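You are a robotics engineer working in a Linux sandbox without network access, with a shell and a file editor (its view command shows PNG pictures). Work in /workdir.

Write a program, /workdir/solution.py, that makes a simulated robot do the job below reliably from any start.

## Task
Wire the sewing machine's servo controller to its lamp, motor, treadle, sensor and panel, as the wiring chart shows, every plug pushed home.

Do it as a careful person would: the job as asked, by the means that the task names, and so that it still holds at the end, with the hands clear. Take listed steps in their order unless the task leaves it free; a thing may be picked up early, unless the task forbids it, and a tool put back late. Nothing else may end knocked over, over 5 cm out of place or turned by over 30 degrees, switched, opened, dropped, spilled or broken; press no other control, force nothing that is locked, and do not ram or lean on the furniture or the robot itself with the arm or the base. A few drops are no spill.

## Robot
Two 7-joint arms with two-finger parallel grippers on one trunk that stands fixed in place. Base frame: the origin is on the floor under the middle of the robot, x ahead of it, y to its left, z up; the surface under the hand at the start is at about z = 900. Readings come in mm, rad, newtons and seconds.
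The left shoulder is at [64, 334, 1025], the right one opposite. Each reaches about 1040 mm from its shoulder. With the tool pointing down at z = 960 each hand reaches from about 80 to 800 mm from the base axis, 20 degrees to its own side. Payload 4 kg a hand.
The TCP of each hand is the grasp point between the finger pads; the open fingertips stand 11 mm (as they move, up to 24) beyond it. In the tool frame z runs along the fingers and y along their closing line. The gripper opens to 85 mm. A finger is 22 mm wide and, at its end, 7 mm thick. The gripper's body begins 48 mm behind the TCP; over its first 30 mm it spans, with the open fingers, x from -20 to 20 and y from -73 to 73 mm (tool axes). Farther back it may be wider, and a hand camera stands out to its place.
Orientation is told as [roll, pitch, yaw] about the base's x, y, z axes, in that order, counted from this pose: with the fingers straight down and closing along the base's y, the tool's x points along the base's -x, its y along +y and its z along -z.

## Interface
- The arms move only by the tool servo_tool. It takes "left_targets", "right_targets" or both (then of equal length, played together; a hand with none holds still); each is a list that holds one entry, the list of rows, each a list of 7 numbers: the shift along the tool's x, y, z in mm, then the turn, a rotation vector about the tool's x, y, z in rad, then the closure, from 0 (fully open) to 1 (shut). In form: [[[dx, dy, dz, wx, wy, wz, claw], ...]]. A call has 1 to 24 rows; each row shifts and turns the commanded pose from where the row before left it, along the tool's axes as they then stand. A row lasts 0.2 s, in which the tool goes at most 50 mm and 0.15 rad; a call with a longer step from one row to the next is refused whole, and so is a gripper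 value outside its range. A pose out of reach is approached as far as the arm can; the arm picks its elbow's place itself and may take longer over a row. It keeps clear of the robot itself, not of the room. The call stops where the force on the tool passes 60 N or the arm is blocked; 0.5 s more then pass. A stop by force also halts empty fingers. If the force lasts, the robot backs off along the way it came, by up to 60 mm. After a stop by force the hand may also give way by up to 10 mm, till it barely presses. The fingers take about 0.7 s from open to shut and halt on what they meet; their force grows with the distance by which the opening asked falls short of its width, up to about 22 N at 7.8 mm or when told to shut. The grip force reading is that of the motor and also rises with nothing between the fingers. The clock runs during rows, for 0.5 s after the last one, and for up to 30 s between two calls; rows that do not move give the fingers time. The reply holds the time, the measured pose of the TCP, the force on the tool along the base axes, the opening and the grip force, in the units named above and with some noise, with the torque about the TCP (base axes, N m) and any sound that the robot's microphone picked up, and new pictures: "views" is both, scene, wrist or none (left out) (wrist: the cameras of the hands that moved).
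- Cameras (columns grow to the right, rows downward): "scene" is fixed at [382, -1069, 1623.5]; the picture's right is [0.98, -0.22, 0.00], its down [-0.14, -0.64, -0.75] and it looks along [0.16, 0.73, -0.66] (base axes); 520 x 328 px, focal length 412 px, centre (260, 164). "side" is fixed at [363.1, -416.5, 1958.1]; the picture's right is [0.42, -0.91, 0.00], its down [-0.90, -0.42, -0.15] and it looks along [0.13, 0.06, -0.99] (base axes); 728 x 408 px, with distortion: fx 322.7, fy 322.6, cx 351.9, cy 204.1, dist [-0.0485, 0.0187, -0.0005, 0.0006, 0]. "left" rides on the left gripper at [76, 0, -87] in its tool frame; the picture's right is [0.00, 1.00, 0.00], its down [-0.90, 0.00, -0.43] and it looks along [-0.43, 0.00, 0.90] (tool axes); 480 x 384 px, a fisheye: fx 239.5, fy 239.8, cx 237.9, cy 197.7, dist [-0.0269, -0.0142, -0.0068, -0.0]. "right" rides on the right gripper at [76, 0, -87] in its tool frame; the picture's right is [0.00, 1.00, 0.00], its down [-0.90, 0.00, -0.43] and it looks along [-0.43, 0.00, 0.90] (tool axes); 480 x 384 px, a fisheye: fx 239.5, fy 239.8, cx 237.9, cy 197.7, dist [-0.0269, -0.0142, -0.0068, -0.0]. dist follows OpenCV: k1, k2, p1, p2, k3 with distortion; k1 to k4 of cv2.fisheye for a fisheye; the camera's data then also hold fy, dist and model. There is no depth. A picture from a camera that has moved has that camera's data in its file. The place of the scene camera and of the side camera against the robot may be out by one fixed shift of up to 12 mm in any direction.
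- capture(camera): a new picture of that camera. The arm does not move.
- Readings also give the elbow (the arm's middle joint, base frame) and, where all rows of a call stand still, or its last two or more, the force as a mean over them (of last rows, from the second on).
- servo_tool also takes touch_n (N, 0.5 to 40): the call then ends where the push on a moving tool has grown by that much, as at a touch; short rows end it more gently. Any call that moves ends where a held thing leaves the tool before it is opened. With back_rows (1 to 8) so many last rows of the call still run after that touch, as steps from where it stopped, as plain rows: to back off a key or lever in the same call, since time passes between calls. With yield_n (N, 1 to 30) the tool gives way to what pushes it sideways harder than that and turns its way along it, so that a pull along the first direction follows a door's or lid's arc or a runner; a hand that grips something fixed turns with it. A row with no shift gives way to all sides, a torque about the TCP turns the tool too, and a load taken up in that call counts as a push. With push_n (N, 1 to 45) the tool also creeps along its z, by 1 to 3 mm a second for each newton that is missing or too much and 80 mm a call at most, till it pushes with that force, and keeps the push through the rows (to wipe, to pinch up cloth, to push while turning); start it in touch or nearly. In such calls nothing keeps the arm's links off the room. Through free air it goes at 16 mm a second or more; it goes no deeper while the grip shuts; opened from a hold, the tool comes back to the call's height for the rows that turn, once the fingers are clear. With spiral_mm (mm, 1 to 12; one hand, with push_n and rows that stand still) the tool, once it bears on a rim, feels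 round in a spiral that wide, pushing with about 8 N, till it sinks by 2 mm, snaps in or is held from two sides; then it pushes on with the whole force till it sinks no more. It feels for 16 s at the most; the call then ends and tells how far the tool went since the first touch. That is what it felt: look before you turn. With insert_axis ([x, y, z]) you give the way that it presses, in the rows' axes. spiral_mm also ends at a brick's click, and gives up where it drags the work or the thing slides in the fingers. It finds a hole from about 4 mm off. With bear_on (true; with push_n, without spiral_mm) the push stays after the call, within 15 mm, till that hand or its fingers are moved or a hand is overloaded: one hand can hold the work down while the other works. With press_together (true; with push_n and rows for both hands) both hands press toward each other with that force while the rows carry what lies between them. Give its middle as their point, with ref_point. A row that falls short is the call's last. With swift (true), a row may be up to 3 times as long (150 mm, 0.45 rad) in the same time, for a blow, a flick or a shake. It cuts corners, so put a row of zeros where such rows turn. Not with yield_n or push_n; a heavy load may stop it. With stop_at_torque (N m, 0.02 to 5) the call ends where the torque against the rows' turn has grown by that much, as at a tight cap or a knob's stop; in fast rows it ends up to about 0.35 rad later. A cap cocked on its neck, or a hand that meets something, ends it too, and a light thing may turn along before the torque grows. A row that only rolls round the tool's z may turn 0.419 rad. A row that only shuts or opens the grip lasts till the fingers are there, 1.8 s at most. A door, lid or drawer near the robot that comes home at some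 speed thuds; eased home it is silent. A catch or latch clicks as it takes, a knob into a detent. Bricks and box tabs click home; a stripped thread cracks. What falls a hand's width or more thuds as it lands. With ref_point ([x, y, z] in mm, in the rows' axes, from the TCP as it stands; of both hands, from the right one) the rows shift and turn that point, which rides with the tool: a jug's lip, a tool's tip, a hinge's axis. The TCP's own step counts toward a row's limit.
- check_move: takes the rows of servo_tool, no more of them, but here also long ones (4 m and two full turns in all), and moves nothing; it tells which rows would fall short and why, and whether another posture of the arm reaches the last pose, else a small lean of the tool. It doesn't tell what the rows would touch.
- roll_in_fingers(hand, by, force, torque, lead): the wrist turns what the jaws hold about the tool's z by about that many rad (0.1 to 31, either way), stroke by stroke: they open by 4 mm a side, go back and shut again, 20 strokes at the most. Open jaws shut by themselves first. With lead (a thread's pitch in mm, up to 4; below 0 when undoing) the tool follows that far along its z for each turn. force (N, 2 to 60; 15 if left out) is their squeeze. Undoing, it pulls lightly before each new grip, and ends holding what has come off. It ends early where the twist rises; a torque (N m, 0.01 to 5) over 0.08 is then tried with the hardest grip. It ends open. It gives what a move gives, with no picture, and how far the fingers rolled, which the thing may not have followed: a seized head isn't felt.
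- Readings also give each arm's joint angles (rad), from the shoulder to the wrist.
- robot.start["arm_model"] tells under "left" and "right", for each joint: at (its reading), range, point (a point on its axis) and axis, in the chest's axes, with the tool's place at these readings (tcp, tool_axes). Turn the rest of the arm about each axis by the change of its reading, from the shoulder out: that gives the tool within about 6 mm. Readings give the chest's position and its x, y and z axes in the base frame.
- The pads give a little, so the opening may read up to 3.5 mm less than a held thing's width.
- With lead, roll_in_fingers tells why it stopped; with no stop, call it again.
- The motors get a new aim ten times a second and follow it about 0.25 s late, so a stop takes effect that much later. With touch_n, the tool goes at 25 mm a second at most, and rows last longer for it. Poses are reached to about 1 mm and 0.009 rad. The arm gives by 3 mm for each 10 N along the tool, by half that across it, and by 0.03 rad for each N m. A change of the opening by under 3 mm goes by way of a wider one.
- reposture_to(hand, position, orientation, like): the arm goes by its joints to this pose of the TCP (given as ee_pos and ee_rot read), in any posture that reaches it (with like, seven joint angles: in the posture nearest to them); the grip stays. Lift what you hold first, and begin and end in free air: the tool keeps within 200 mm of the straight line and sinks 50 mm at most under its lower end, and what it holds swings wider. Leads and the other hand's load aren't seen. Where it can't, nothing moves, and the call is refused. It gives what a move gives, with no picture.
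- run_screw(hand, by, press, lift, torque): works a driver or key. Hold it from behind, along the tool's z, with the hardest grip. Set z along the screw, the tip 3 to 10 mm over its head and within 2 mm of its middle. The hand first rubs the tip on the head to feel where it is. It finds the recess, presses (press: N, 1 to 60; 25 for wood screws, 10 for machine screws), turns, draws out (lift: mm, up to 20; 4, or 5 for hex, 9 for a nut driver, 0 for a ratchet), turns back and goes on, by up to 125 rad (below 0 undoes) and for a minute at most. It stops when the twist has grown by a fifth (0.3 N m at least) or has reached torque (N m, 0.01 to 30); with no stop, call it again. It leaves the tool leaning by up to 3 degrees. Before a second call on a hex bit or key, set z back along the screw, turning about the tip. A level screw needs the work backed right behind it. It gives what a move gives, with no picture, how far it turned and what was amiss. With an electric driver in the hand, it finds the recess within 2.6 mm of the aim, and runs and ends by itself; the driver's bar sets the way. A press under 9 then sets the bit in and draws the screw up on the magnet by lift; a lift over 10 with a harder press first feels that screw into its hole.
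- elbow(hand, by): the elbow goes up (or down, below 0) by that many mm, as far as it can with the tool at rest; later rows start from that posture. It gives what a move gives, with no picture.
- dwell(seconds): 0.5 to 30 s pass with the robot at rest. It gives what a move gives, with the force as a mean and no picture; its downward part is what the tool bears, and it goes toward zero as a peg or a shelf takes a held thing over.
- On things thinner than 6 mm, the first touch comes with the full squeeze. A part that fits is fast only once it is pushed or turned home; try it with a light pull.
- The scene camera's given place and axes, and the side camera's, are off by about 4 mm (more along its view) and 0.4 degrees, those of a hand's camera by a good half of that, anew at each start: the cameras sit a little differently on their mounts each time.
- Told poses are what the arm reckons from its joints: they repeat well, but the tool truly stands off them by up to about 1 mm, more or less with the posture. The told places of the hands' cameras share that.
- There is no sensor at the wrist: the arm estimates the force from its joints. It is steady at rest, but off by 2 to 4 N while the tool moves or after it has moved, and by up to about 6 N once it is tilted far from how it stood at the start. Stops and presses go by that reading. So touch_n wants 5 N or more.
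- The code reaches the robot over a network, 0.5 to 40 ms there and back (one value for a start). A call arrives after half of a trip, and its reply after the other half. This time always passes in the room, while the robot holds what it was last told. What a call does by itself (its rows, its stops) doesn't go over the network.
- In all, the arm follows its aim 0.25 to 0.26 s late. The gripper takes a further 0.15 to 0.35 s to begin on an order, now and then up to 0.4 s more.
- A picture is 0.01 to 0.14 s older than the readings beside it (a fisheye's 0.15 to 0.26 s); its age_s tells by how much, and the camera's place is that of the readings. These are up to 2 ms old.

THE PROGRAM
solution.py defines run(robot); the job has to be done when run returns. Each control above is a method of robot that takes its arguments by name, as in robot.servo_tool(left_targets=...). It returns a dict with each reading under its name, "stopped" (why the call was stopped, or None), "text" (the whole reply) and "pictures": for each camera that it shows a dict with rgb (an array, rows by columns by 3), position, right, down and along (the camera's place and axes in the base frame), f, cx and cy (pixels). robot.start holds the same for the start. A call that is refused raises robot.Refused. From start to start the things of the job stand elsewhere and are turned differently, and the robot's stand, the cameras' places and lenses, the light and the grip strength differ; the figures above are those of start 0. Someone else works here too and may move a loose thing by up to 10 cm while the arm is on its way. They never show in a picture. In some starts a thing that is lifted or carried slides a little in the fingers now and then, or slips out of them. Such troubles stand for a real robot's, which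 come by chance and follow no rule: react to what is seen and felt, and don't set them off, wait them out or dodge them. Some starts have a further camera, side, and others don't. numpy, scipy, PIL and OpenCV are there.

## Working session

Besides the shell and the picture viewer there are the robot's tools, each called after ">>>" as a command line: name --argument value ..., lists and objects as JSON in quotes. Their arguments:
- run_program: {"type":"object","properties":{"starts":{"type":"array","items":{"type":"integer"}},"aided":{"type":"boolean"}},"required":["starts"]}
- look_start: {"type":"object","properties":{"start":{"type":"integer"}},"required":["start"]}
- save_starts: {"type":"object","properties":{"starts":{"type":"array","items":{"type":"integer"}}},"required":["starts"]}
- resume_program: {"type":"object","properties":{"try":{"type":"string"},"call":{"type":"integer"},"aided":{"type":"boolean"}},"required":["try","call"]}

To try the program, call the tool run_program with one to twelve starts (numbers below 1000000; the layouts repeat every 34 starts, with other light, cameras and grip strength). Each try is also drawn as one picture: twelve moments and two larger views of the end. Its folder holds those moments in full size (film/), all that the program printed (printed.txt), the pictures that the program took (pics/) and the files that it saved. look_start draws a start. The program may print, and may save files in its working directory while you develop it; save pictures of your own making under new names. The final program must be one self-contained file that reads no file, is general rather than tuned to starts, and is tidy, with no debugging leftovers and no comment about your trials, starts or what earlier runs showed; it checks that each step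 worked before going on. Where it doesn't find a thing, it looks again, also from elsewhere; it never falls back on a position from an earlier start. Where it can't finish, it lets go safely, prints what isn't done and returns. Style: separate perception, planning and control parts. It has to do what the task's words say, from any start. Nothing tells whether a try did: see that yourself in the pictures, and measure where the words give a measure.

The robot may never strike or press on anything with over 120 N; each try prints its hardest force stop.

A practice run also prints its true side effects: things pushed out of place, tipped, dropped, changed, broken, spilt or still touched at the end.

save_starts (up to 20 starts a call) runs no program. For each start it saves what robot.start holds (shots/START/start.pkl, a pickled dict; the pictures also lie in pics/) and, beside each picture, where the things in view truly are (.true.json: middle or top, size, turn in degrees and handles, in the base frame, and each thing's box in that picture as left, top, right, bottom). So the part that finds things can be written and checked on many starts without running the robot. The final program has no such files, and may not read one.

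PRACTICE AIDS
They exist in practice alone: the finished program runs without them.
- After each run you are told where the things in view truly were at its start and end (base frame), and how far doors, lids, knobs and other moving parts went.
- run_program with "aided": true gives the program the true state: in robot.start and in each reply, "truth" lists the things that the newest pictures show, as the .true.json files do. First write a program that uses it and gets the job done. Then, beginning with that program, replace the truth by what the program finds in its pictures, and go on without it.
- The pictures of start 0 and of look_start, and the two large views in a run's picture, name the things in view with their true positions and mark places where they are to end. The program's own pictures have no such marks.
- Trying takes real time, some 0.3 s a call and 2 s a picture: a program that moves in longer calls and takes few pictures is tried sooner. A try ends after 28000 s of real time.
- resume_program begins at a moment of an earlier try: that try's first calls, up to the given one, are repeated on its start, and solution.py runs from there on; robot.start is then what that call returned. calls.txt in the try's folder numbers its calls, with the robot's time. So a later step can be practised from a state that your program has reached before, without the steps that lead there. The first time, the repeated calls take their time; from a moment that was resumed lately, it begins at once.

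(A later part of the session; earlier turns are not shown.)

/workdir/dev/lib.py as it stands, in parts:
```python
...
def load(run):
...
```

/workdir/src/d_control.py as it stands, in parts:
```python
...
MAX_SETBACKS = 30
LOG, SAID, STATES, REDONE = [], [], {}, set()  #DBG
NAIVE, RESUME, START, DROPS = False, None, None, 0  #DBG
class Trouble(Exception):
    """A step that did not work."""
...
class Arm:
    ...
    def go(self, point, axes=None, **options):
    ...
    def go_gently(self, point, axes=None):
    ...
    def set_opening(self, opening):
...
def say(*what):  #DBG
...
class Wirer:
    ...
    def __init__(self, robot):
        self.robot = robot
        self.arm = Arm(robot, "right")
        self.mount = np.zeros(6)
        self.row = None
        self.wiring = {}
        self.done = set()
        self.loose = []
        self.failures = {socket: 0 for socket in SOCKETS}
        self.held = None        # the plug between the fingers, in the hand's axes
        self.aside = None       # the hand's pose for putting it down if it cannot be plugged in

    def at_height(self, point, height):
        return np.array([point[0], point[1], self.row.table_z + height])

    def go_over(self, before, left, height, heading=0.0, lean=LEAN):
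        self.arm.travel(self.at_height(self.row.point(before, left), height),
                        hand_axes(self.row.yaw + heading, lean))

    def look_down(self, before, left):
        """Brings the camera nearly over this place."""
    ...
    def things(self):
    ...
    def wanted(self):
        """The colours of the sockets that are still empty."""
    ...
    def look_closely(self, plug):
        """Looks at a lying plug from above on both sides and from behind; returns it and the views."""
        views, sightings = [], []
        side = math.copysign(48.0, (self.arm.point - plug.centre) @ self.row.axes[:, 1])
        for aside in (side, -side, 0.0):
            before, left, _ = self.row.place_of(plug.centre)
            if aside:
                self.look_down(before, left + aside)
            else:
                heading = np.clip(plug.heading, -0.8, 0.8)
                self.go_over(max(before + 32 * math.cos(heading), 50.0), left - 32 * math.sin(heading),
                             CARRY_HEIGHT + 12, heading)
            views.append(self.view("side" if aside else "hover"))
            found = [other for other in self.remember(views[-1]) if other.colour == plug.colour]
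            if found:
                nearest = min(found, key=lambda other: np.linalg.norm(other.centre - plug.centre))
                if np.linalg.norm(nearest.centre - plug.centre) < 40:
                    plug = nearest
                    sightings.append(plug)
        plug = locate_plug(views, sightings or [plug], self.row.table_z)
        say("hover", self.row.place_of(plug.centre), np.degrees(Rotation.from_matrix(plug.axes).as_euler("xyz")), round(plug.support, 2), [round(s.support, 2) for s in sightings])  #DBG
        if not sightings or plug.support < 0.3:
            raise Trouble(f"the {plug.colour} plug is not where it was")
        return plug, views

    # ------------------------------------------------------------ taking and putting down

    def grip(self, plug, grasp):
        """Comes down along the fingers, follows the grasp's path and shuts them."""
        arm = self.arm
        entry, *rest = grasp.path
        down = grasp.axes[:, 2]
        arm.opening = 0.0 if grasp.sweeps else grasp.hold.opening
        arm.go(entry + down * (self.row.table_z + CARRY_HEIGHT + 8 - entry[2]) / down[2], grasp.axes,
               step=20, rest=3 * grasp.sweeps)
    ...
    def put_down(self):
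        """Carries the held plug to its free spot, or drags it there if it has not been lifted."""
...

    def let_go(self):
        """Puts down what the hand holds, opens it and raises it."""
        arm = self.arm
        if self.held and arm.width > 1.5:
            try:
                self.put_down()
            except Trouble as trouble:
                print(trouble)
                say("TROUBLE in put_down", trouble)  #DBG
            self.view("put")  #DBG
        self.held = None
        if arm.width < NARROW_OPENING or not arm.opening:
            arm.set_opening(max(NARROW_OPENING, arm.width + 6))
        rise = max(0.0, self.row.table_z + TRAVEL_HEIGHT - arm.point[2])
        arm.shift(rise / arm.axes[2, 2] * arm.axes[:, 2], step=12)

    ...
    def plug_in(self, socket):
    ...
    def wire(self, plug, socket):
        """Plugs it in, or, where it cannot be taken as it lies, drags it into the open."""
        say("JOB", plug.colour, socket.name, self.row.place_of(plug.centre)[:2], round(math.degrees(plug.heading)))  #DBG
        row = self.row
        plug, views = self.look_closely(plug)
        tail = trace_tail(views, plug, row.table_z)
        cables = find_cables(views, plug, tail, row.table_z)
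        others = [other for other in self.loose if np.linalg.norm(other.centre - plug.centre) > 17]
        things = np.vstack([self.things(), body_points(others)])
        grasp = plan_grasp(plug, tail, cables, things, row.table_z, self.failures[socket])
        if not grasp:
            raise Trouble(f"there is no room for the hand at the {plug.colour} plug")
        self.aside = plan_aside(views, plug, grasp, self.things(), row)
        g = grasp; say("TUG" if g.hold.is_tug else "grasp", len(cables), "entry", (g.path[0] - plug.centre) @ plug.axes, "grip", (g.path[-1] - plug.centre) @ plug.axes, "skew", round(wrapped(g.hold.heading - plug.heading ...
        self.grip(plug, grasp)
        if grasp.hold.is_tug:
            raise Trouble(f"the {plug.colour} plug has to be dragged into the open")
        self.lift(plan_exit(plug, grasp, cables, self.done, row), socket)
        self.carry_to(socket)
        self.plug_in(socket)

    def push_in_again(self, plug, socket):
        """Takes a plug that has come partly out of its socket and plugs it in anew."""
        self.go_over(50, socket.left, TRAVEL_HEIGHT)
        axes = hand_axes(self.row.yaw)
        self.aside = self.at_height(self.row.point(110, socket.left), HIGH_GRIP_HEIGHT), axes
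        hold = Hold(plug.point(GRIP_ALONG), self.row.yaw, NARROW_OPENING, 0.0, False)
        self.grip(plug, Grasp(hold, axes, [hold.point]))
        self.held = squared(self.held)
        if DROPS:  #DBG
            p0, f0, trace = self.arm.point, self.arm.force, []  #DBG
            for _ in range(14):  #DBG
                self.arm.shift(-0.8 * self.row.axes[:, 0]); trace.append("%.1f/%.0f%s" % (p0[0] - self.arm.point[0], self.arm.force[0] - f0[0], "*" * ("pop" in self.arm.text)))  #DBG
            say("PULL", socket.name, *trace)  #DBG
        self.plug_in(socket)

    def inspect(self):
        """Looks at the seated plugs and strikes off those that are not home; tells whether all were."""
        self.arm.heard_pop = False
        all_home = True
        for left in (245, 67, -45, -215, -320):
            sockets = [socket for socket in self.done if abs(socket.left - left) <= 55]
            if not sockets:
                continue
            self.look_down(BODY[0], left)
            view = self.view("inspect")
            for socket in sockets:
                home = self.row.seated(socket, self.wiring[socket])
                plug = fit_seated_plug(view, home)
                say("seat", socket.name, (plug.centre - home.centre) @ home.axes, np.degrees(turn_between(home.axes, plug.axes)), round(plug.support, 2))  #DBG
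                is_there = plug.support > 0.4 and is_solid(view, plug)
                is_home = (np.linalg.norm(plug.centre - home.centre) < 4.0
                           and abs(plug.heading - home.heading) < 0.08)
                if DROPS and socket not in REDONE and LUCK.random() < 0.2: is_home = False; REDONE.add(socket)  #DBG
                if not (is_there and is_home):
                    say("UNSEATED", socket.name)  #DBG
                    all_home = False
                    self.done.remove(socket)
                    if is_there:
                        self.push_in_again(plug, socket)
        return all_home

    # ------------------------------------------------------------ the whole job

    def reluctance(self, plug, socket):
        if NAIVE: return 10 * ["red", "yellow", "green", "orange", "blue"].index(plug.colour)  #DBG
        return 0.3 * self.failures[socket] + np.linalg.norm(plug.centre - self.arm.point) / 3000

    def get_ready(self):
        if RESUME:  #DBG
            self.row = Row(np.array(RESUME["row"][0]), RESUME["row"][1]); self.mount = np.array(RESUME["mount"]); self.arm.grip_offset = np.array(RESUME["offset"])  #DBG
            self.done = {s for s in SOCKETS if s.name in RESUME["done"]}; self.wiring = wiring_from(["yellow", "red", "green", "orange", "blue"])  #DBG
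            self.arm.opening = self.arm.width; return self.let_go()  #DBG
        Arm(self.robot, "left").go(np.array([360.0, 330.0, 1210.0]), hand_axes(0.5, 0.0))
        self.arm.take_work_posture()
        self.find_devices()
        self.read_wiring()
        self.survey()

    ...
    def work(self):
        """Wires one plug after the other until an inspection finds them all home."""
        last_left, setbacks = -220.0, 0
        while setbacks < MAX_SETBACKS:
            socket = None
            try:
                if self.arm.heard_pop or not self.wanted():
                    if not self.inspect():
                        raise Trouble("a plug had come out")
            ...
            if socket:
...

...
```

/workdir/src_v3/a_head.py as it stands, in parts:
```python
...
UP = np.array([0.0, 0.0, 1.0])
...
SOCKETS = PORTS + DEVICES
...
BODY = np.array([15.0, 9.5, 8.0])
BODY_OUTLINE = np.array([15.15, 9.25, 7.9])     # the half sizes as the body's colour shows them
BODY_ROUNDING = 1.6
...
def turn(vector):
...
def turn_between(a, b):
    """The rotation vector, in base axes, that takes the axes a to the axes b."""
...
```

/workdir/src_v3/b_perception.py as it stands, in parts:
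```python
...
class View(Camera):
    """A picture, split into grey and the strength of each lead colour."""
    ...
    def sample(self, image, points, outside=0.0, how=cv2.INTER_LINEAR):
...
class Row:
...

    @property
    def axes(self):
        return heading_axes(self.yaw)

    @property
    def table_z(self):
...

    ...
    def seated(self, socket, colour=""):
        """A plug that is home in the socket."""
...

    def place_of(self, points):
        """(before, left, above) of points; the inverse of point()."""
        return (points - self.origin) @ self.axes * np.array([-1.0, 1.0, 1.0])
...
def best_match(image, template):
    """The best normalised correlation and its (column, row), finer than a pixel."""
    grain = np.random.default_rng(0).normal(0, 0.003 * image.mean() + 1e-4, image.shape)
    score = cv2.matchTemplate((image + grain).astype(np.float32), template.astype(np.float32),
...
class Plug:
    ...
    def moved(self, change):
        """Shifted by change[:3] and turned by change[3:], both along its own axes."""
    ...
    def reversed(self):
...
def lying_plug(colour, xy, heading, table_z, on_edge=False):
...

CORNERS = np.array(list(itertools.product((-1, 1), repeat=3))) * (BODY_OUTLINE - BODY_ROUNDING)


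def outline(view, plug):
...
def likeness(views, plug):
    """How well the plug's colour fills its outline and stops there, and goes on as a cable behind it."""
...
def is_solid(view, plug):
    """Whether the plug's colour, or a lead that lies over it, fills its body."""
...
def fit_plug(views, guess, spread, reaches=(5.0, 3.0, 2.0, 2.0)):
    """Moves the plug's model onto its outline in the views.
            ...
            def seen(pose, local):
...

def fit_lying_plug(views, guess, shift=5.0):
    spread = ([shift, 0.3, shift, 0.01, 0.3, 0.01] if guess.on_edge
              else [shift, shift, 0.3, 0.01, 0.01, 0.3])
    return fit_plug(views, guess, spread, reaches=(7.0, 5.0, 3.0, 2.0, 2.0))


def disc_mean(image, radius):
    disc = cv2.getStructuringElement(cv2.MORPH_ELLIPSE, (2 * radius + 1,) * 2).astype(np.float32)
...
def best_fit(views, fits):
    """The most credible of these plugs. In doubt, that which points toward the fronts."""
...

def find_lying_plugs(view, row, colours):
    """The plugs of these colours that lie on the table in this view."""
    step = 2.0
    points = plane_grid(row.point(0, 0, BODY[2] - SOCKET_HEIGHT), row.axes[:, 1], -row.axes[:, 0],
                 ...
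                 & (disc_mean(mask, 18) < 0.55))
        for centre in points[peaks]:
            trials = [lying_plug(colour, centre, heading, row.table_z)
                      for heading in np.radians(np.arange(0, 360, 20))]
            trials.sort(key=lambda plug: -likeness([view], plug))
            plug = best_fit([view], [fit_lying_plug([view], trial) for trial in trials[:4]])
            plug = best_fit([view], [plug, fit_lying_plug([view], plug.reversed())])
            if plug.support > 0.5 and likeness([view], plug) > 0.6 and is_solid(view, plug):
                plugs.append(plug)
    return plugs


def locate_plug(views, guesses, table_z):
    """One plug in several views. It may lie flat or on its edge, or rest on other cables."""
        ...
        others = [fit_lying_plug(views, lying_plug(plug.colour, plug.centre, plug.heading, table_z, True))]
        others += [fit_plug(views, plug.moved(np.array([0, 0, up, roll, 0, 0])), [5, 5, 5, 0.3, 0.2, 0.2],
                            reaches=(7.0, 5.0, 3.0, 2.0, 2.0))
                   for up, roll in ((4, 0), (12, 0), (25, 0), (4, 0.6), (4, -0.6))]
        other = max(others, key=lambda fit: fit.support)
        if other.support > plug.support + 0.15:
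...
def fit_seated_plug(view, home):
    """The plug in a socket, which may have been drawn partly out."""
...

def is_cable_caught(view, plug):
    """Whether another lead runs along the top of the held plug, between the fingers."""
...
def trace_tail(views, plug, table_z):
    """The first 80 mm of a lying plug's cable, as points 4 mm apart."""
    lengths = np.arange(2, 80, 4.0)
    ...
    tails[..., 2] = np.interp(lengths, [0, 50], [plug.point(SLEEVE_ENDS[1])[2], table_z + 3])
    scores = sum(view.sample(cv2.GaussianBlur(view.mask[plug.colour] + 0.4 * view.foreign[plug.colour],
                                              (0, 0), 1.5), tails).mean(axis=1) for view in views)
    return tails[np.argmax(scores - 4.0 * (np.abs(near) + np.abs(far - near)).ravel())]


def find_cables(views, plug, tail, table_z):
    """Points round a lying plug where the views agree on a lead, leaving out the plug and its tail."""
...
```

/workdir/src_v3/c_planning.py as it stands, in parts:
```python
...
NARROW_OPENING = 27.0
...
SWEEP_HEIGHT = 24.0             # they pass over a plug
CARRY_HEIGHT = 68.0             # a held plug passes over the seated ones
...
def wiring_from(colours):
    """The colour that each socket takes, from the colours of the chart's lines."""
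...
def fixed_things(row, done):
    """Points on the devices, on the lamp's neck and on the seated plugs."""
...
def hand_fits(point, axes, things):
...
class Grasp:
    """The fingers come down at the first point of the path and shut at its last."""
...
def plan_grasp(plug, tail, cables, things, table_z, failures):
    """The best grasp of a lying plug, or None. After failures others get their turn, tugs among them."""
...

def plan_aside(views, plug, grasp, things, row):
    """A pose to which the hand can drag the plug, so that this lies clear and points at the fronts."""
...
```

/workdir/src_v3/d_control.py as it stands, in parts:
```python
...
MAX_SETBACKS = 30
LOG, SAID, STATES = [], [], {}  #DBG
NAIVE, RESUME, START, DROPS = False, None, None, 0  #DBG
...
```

View /workdir/v/a.png

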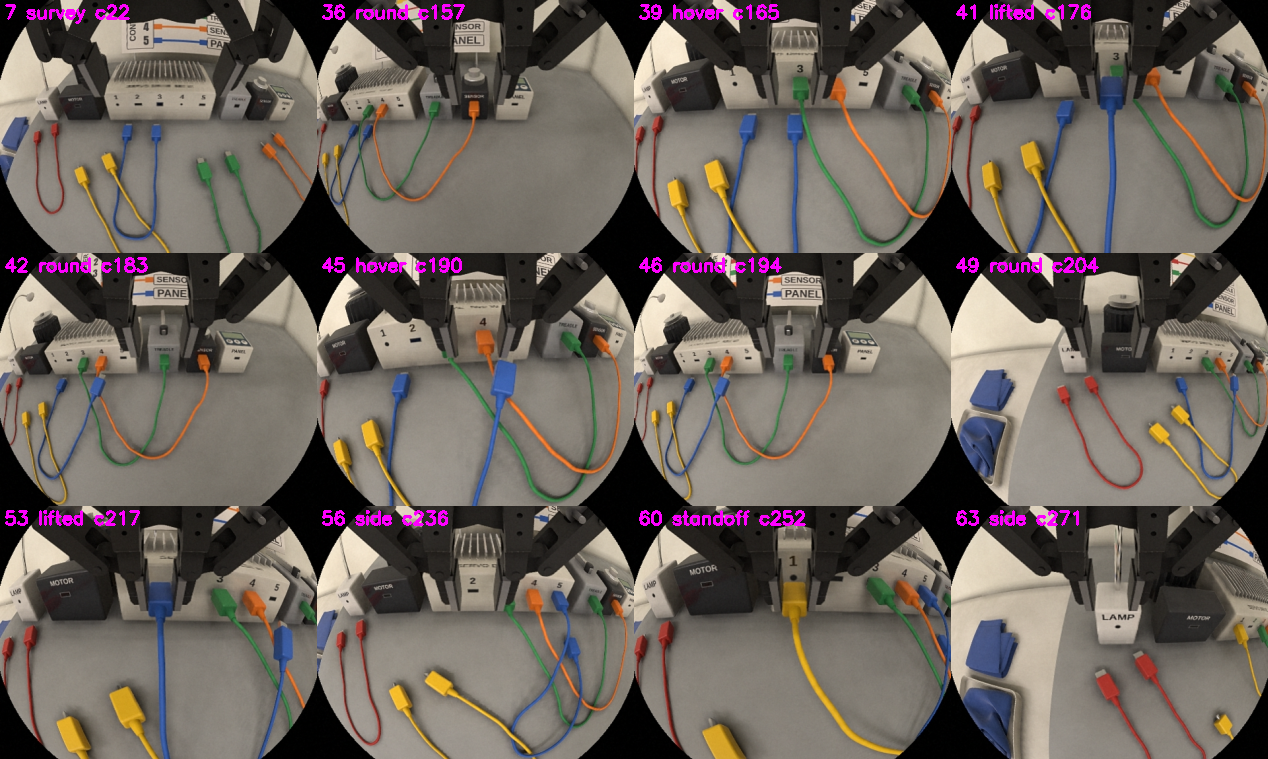

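```bash
cd /workdir && python - <<'E'
def sub(path, *pairs):
    s=open(path).read()
    for a,b in pairs:
        assert s.count(a)==1,(path,a,s.count(a))
        s=s.replace(a,b)
    open(path,'w').write(s)
sub('src/b_perception.py',
('0.003 * image.mean() + 1e-4','0.003 * np.abs(image).mean() + 1e-4'),
('''    @property
    def half_width(self):
        return BODY[2] if self.on_edge else BODY[1]

''',''),
('''    return fit_plug(views, guess, spread, reaches=(7.0, 5.0, 3.0, 2.0, 2.0))


def disc_mean''','''    return fit_plug(views, guess, spread, WIDE_REACHES)


def fit_raised_plug(views, guess):
    """A plug that rests on other cables, at any height and slant."""
    return fit_plug(views, guess, [5, 5, 6, 0.3, 0.25, 0.25], WIDE_REACHES)


def disc_mean'''),
('''def fit_lying_plug(views, guess, shift=5.0):
    spread = ([shift, 0.3, shift, 0.01, 0.3, 0.01] if guess.on_edge
              else [shift, shift, 0.3, 0.01, 0.01, 0.3])
''','''def fit_lying_plug(views, guess):
    spread = [5, 0.3, 5, 0.01, 0.3, 0.01] if guess.on_edge else [5, 5, 0.3, 0.01, 0.01, 0.3]
'''),
('''CORNERS = np.array(list(itertools.product((-1, 1), repeat=3))) * (BODY_OUTLINE - BODY_ROUNDING)
''','''CORNERS = np.array(list(itertools.product((-1, 1), repeat=3))) * (BODY_OUTLINE - BODY_ROUNDING)
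WIDE_REACHES = (7.0, 5.0, 3.0, 2.0, 2.0)    # how many pixels each round of a fit searches for edges
'''),
('''def find_lying_plugs(view, row, colours):
    """The plugs of these colours that lie on the table in this view."""
''','''def plug_behind(view, colour, point, table_z):
    """The plug that the view shows at this point of the table, or None."""
    toward_eye = (view.origin - point) / (view.origin - point)[2]
    for rise, fit in ((0, fit_lying_plug), (18, fit_raised_plug), (38, fit_raised_plug)):
        trials = [lying_plug(colour, point + rise * toward_eye, heading, table_z + rise)
                  for heading in np.radians(np.arange(0, 360, 20))]
        trials.sort(key=lambda plug: -likeness([view], plug))
        plug = best_fit([view], [fit([view], trial) for trial in trials[:4]])
        plug = best_fit([view], [plug, fit([view], plug.reversed())])
        if plug.support > (0.7 if rise else 0.5) and likeness([view], plug) > 0.6 and is_solid(view, plug):
            return plug
    return None


def find_lying_plugs(view, row, colours):
    """The plugs of these colours that lie loose in this view."""
'''),
('''        for centre in points[peaks]:
            trials = [lying_plug(colour, centre, heading, row.table_z)
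                      for heading in np.radians(np.arange(0, 360, 20))]
            trials.sort(key=lambda plug: -likeness([view], plug))
            plug = best_fit([view], [fit_lying_plug([view], trial) for trial in trials[:4]])
            plug = best_fit([view], [plug, fit_lying_plug([view], plug.reversed())])
            if plug.support > 0.5 and likeness([view], plug) > 0.6 and is_solid(view, plug):
                plugs.append(plug)
    return plugs
''','''        plugs += [plug_behind(view, colour, point, row.table_z) for point in points[peaks]]
    return [plug for plug in plugs if plug and not row.could_be_seated(plug)]
'''),
('''    def place_of(self, points):
''','''    def could_be_seated(self, plug):
        return min(np.linalg.norm(self.seated(socket).centre - plug.centre) for socket in SOCKETS) < 18

    def place_of(self, points):
'''),
('''        others += [fit_plug(views, plug.moved(np.array([0, 0, up, roll, 0, 0])), [5, 5, 5, 0.3, 0.2, 0.2],
                            reaches=(7.0, 5.0, 3.0, 2.0, 2.0))
                   for up, roll in ((4, 0), (12, 0), (25, 0), (4, 0.6), (4, -0.6))]
''','''        others += [fit_raised_plug(views, guess) for guess in guesses]
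        others += [fit_raised_plug(views, plug.moved(np.array([0, 0, up, roll, 0, 0])))
                   for up, roll in ((4, 0), (12, 0), (25, 0), (4, 0.6), (4, -0.6))]
'''),
('''    """The first 80 mm of a lying plug's cable, as points 4 mm apart."""''','''    """The first 80 mm of a lying plug's cable, or as much as is seen, as points 4 mm apart."""'''),
('''    scores = sum(view.sample(cv2.GaussianBlur(view.mask[plug.colour] + 0.4 * view.foreign[plug.colour],
                                              (0, 0), 1.5), tails).mean(axis=1) for view in views)
    return tails[np.argmax(scores - 4.0 * (np.abs(near) + np.abs(far - near)).ravel())]
''','''    seen = sum(view.sample(cv2.GaussianBlur(view.mask[plug.colour] + 0.4 * view.foreign[plug.colour],
                                            (0, 0), 1.5), tails) for view in views)
    best = np.argmax(seen.mean(axis=1) - 4.0 * (np.abs(near) + np.abs(far - near)).ravel())
    return tails[best, :1 + np.argmax(np.cumsum(seen[best] - 0.5))]
'''),
)
sub('src/c_planning.py',
('''def plan_aside(views''','''def plan_roll(point, axes, things, table_z, failures):
    """A pose of the hand that tips a plug, held on its edge, over to one side or the other."""
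    point = np.append(point[:2], table_z + SWEEP_HEIGHT + 2)
    forward = np.cross(axes[:, 1], UP)
    rolls = [turn(0.95 * side * (-1) ** failures * forward) @ axes for side in (1, -1)]
    return point, max(rolls, key=lambda rolled: hand_fits(point, rolled, things))


def plan_aside(views'''))
sub('src/d_control.py',
('        self.done = set()\n','        self.done = {}          # for each filled socket, its plug as seen once it was home\n'),
('''                if np.linalg.norm(nearest.centre - plug.centre) < 40:
''','''                height = max(nearest.centre[2], plug.centre[2]) - self.row.table_z
                if np.linalg.norm((nearest.centre - plug.centre)[:2]) < 32 + height:
'''),
('''    def let_go(self):
''','''    def lay_flat(self, failures):
        """Puts the held plug, which stood on its edge, down on its side."""
        arm = self.arm
        point, upright = self.aside
        self.put_down()
        arm.go_gently(self.at_height(point, SWEEP_HEIGHT + 2))
        arm.go_gently(*plan_roll(point, upright, self.things(), self.row.table_z, failures))
        self.held = None
        arm.set_opening(NARROW_OPENING - 3)
        arm.go(arm.point - 35 * arm.axes[:, 2], step=6)
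        arm.go(self.at_height(arm.point, CARRY_HEIGHT + 20), upright)

    def let_go(self):
'''),
('''        self.held = None
        self.done.add(socket)
        self.let_go()
''','''        self.held = None
        self.done[socket] = home = row.seated(socket, self.wiring[socket])
        self.let_go()
        plug = self.look_at_seat(socket)
        if plug and sits_like(plug, home, 4.0, 0.1):
            self.done[socket] = plug
        else:
            self.in_doubt = True
'''),
('''        if grasp.hold.is_tug:
            raise Trouble(f"the {plug.colour} plug has to be dragged into the open")
''','''        if grasp.hold.is_tug:
            raise Trouble(f"the {plug.colour} plug has to be dragged into the open")
        if abs(self.arm.width - 2 * BODY[2]) < 1.0:
            self.lay_flat(self.failures[socket])
            raise Trouble(f"the {plug.colour} plug stood on its edge")
'''),
('        self.loose = []\n        self.failures','        self.in_doubt = False   # whether a plug may not be home after all\n        self.loose = []\n        self.failures'),
('if self.arm.heard_pop or not self.wanted():','if self.arm.heard_pop or self.in_doubt or not self.wanted():'),
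('self.done = {s for s in SOCKETS if s.name in RESUME["done"]}; self.wiring = wiring_from(["yellow", "red", "green", "orange", "blue"])','self.wiring = wiring_from(["yellow", "red", "green", "orange", "blue"]); self.done = {s: self.row.seated(s, self.wiring[s]) for s in SOCKETS if s.name in RESUME["done"]}'),
)
s=open('src/d_control.py').read()
a=s.index('        if DROPS:  #DBG\n            p0'); b=s.index('        self.plug_in(socket)',a); s=s[:a]+s[b:]
a=s.index('    def inspect(self):'); b=s.index('    # ------------------------------------------------------------ the whole job')
s=s[:a]+'''    def inspect(self):
        """Looks at the seated plugs and pushes in those that have moved; tells whether none had."""
        self.arm.heard_pop = self.in_doubt = False
        all_home = True
        for socket in sorted(self.done, key=lambda socket: -socket.left):
            plug = self.look_at_seat(socket)
            if plug: say("moved", socket.name, (plug.centre - self.done[socket].centre) @ self.row.axes, round(math.degrees(plug.heading - self.done[socket].heading), 1))  #DBG
            if not (plug and sits_like(plug, self.done[socket], 1.2, 0.06)):
                say("UNSEATED", socket.name)  #DBG
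                all_home = False
                if plug:
                    self.push_in_again(plug, socket)
                else:
                    del self.done[socket]
        return all_home

'''+s[b:]
s=s.replace('''    # ------------------------------------------------------------ taking and putting down
''','''    def look_at_seat(self, socket):
        """The plug in the socket as it looks from above, or None."""
        self.look_down(BODY[0], socket.left)
        view = self.view("inspect")
        home = self.row.seated(socket, self.wiring[socket])
        plug = fit_seated_plug(view, home)
        say("seat", socket.name, (plug.centre - home.centre) @ home.axes, np.degrees(turn_between(home.axes, plug.axes)), round(plug.support, 2))  #DBG
        return plug if plug.support > 0.4 and is_solid(view, plug) else None

    # ------------------------------------------------------------ taking and putting down
''')
s=s.replace('''        self.grip(plug, Grasp(hold, axes, [hold.point]))
''','''        self.in_doubt = True
        self.grip(plug, Grasp(hold, axes, [hold.point]))
''')
s=s.replace('LOG, SAID, STATES, REDONE = [], [], {}, set()','LOG, SAID, STATES = [], [], {}')
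open('src/d_control.py','w').write(s)
sub('src/b_perception.py',('''def is_cable_caught(''','''def sits_like(plug, other, depth, angle):
    """Whether a seated plug is no farther out than the other, and no more askew."""
    return (other.centre - plug.centre) @ other.axes[:, 0] < depth and abs(plug.heading - other.heading) < angle


def is_cable_caught('''))
E
cat > dev/t_raise.py <<'E'
from lib import *
import time
for run,i,col in (('014_start2',45,'blue'),('014_start1',174,'blue'),('014_start1',101,'blue'),('014_start2',159,'yellow'),('014_start2',83,'blue'),('014_start2',112,'blue')):
    L,row,mount=load(run)
    Vs=[View(l[1],mount) for l in L[i-4:i]]
    print(run,i,[ (np.round(t.get('middle')),t.get('turned',t.get('turn'))) for t in L[i-1][4] if col+' plug' in t['name']] if isinstance(L[i-1][4],list) else L[i-1][4])
    G=[]
    for V in Vs:
        t=time.time(); P=find_lying_plugs(V,row,[col]); G.append(P)
        print('   ',[(p.centre.round(),round(math.degrees(p.heading)),round(p.support,2)) for p in P],round(time.time()-t,1))
    g=[max(P,key=lambda p:p.centre[2]) for P in G[1:] if P]
    if g:
        p=locate_plug(Vs[1:],g,row.table_z); print('  ->',p.centre,np.degrees(Rotation.from_matrix(p.axes).as_euler('xyz')),p.support,len(trace_tail(Vs[1:],p,row.table_z)))
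E
export PYTHONPATH=/workdir/dev:$PYTHONPATH; python dev/t_raise.py 2>&1 | sed 's/array//g' | cut -c1-220
```

```text
AttributeError: 'NoneType' object has no attribute 'rint'

The above exception was the direct cause of the following exception:

Traceback (most recent call last):
  File "/workdir/dev/t_raise.py", line 6, in <module>
    print(run,i,[ (np.round(t.get('middle')),t.get('turned',t.get('turn'))) for t in L[i-1][4] if col+' plug' in t['name']] if isinstance(L[i-1][4],list) else L[i-1][4])
                   ~~~~~~~~^^^^^^^^^^^^^^^^^
TypeError: loop of ufunc does not support argument 0 of type NoneType which has no callable rint method
```

```bash
cd /workdir && export PYTHONPATH=/workdir/dev:$PYTHONPATH; python - <<'E'
s=open('dev/t_raise.py').read()
s=s.replace("(np.round(t.get('middle')),t.get('turned',t.get('turn')))","[v for k,v in t.items() if 'mid' in k or 'cent' in k or 'turn' in k or 'yaw' in k]")
open('dev/t_raise.py','w').write(s)
E
python dev/t_raise.py 2>&1 | sed 's/array//g' | cut -c1-200
```

```text
014_start2 45 [[[599.0, -201.0, 908.0], -90.0], [[563.0, -322.0, 946.0], -104.0]]
    [(([ 600., -203.,  908.]), 0, 0.96), (([ 603., -301.,  908.]), -5, 0.65)] 0.2
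    [(([ 601., -200.,  908.]), 0, 0.97), (([ 570., -319.,  931.]), -16, 0.8)] 0.3
    [(([ 600., -201.,  908.]), 0, 0.98), (([ 567., -326.,  938.]), -21, 0.92)] 0.3
    [(([ 601., -200.,  908.]), 0, 1.0)] 0.1
  -> [ 600.59 -199.96  908.21] [ 0.36 -0.15 -0.23] 1.0 20
014_start1 174 [[[627.0, -357.0, 948.0], -91.0], [[541.0, -556.0, 917.0], -166.0]]
    [(([ 546., -561.,  908.]), -105, 0.76)] 0.1
    [(([ 544., -558.,  908.]), -83, 0.68)] 0.1
    [(([ 544., -557.,  908.]), -87, 0.74)] 0.1
    [] 0.3
  -> [ 542.13 -558.1   916.45] [  1.85  36.34 -75.99] 0.7818181818181819 20
014_start1 101 [[[627.0, -357.0, 948.0], -90.0], [[551.0, -568.0, 910.0], 106.0]]
    [(([ 554., -571.,  908.]), -74, 0.79)] 0.1
    [(([ 555., -571.,  908.]), -71, 0.61)] 0.1
    [(([ 554., -569.,  908.]), -73, 0.71)] 0.1
    [(([ 555., -573.,  908.]), -73, 0.62)] 0.1
  -> [ 552.81 -570.63  909.73] [ 91.11   0.76 -74.77] 1.0 20
014_start2 159 [[[627.0, 31.0, 948.0], -86.0], [[617.0, -249.0, 922.0], -70.0]]
    [(([ 631., -235.,  908.]), 63, 0.77), (([ 584., -283.,  951.]), 46, 0.72)] 0.6
    [] 0.6
    [(([ 625., -252.,  908.]), 75, 0.57)] 0.4
    [] 0.2
  -> [ 625.08 -249.95  908.25] [-0.04  0.   75.72] 0.0 20
014_start2 83 [[[627.0, -357.0, 948.0], -92.0], [[558.0, -386.0, 911.0], -132.0]]
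    [] 0.0
    [(([ 560., -387.,  908.]), -42, 0.96)] 0.1
    [(([ 561., -388.,  908.]), -46, 0.92)] 0.1
    [(([ 560., -388.,  908.]), -42, 0.85)] 0.1
  -> [ 559.74 -387.75  908.54] [  0.32   0.1  -42.16] 0.8450704225352113 20
014_start2 112 [[[626.0, -353.0, 948.0], -102.0], [[411.0, -458.0, 908.0], -127.0]]
    [(([ 412., -459.,  908.]), -37, 1.0)] 0.7
    [(([ 412., -459.,  908.]), -37, 0.94)] 0.1
    [(([ 412., -458.,  908.]), -37, 1.0)] 0.1
    [(([ 411., -458.,  908.]), -37, 1.0)] 0.1
  -> [ 411.68 -458.52  907.76] [  0.4    0.31 -36.65] 1.0 1
```

```bash
cd /workdir && export PYTHONPATH=/workdir/dev:$PYTHONPATH; sed -i 's/(0.7 if rise else 0.5)/(0.75 if rise else 0.5)/' src/b_perception.py; python - <<'E'
from lib import *
L,row,mount=load('014_start2'); i=45
Vs=[View(l[1],mount) for l in L[i-3:i]]
g=[p for V in Vs for p in find_lying_plugs(V,row,['blue']) if p.centre[2]>915]
p=locate_plug(Vs,g,row.table_z); print(p.centre,np.degrees(Rotation.from_matrix(p.axes).as_euler('xyz')),p.support)
tail=trace_tail(Vs,p,row.table_z); C=find_cables(Vs,p,tail,row.table_z)
done={s for s in SOCKETS if s.name in ('port 3','port 4','treadle','sensor')}
g=plan_grasp(p,tail,C,fixed_things(row,done),row.table_z,0)
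print(len(tail),g and (g.hold,g.path,g.merit,g.sweeps))
E
python build.py
```

```text
[ 564.67 -320.74  946.73] [ 13.95 -19.13 -17.69] 0.92
19 (Hold(point=array([ 557.47, -318.45,  944.11]), heading=-0.3086802783651781, opening=27.0, merit=-1.0, is_tug=False), [array([ 557.47, -318.45,  947.61])], 5.0, False)
1500 lines
```

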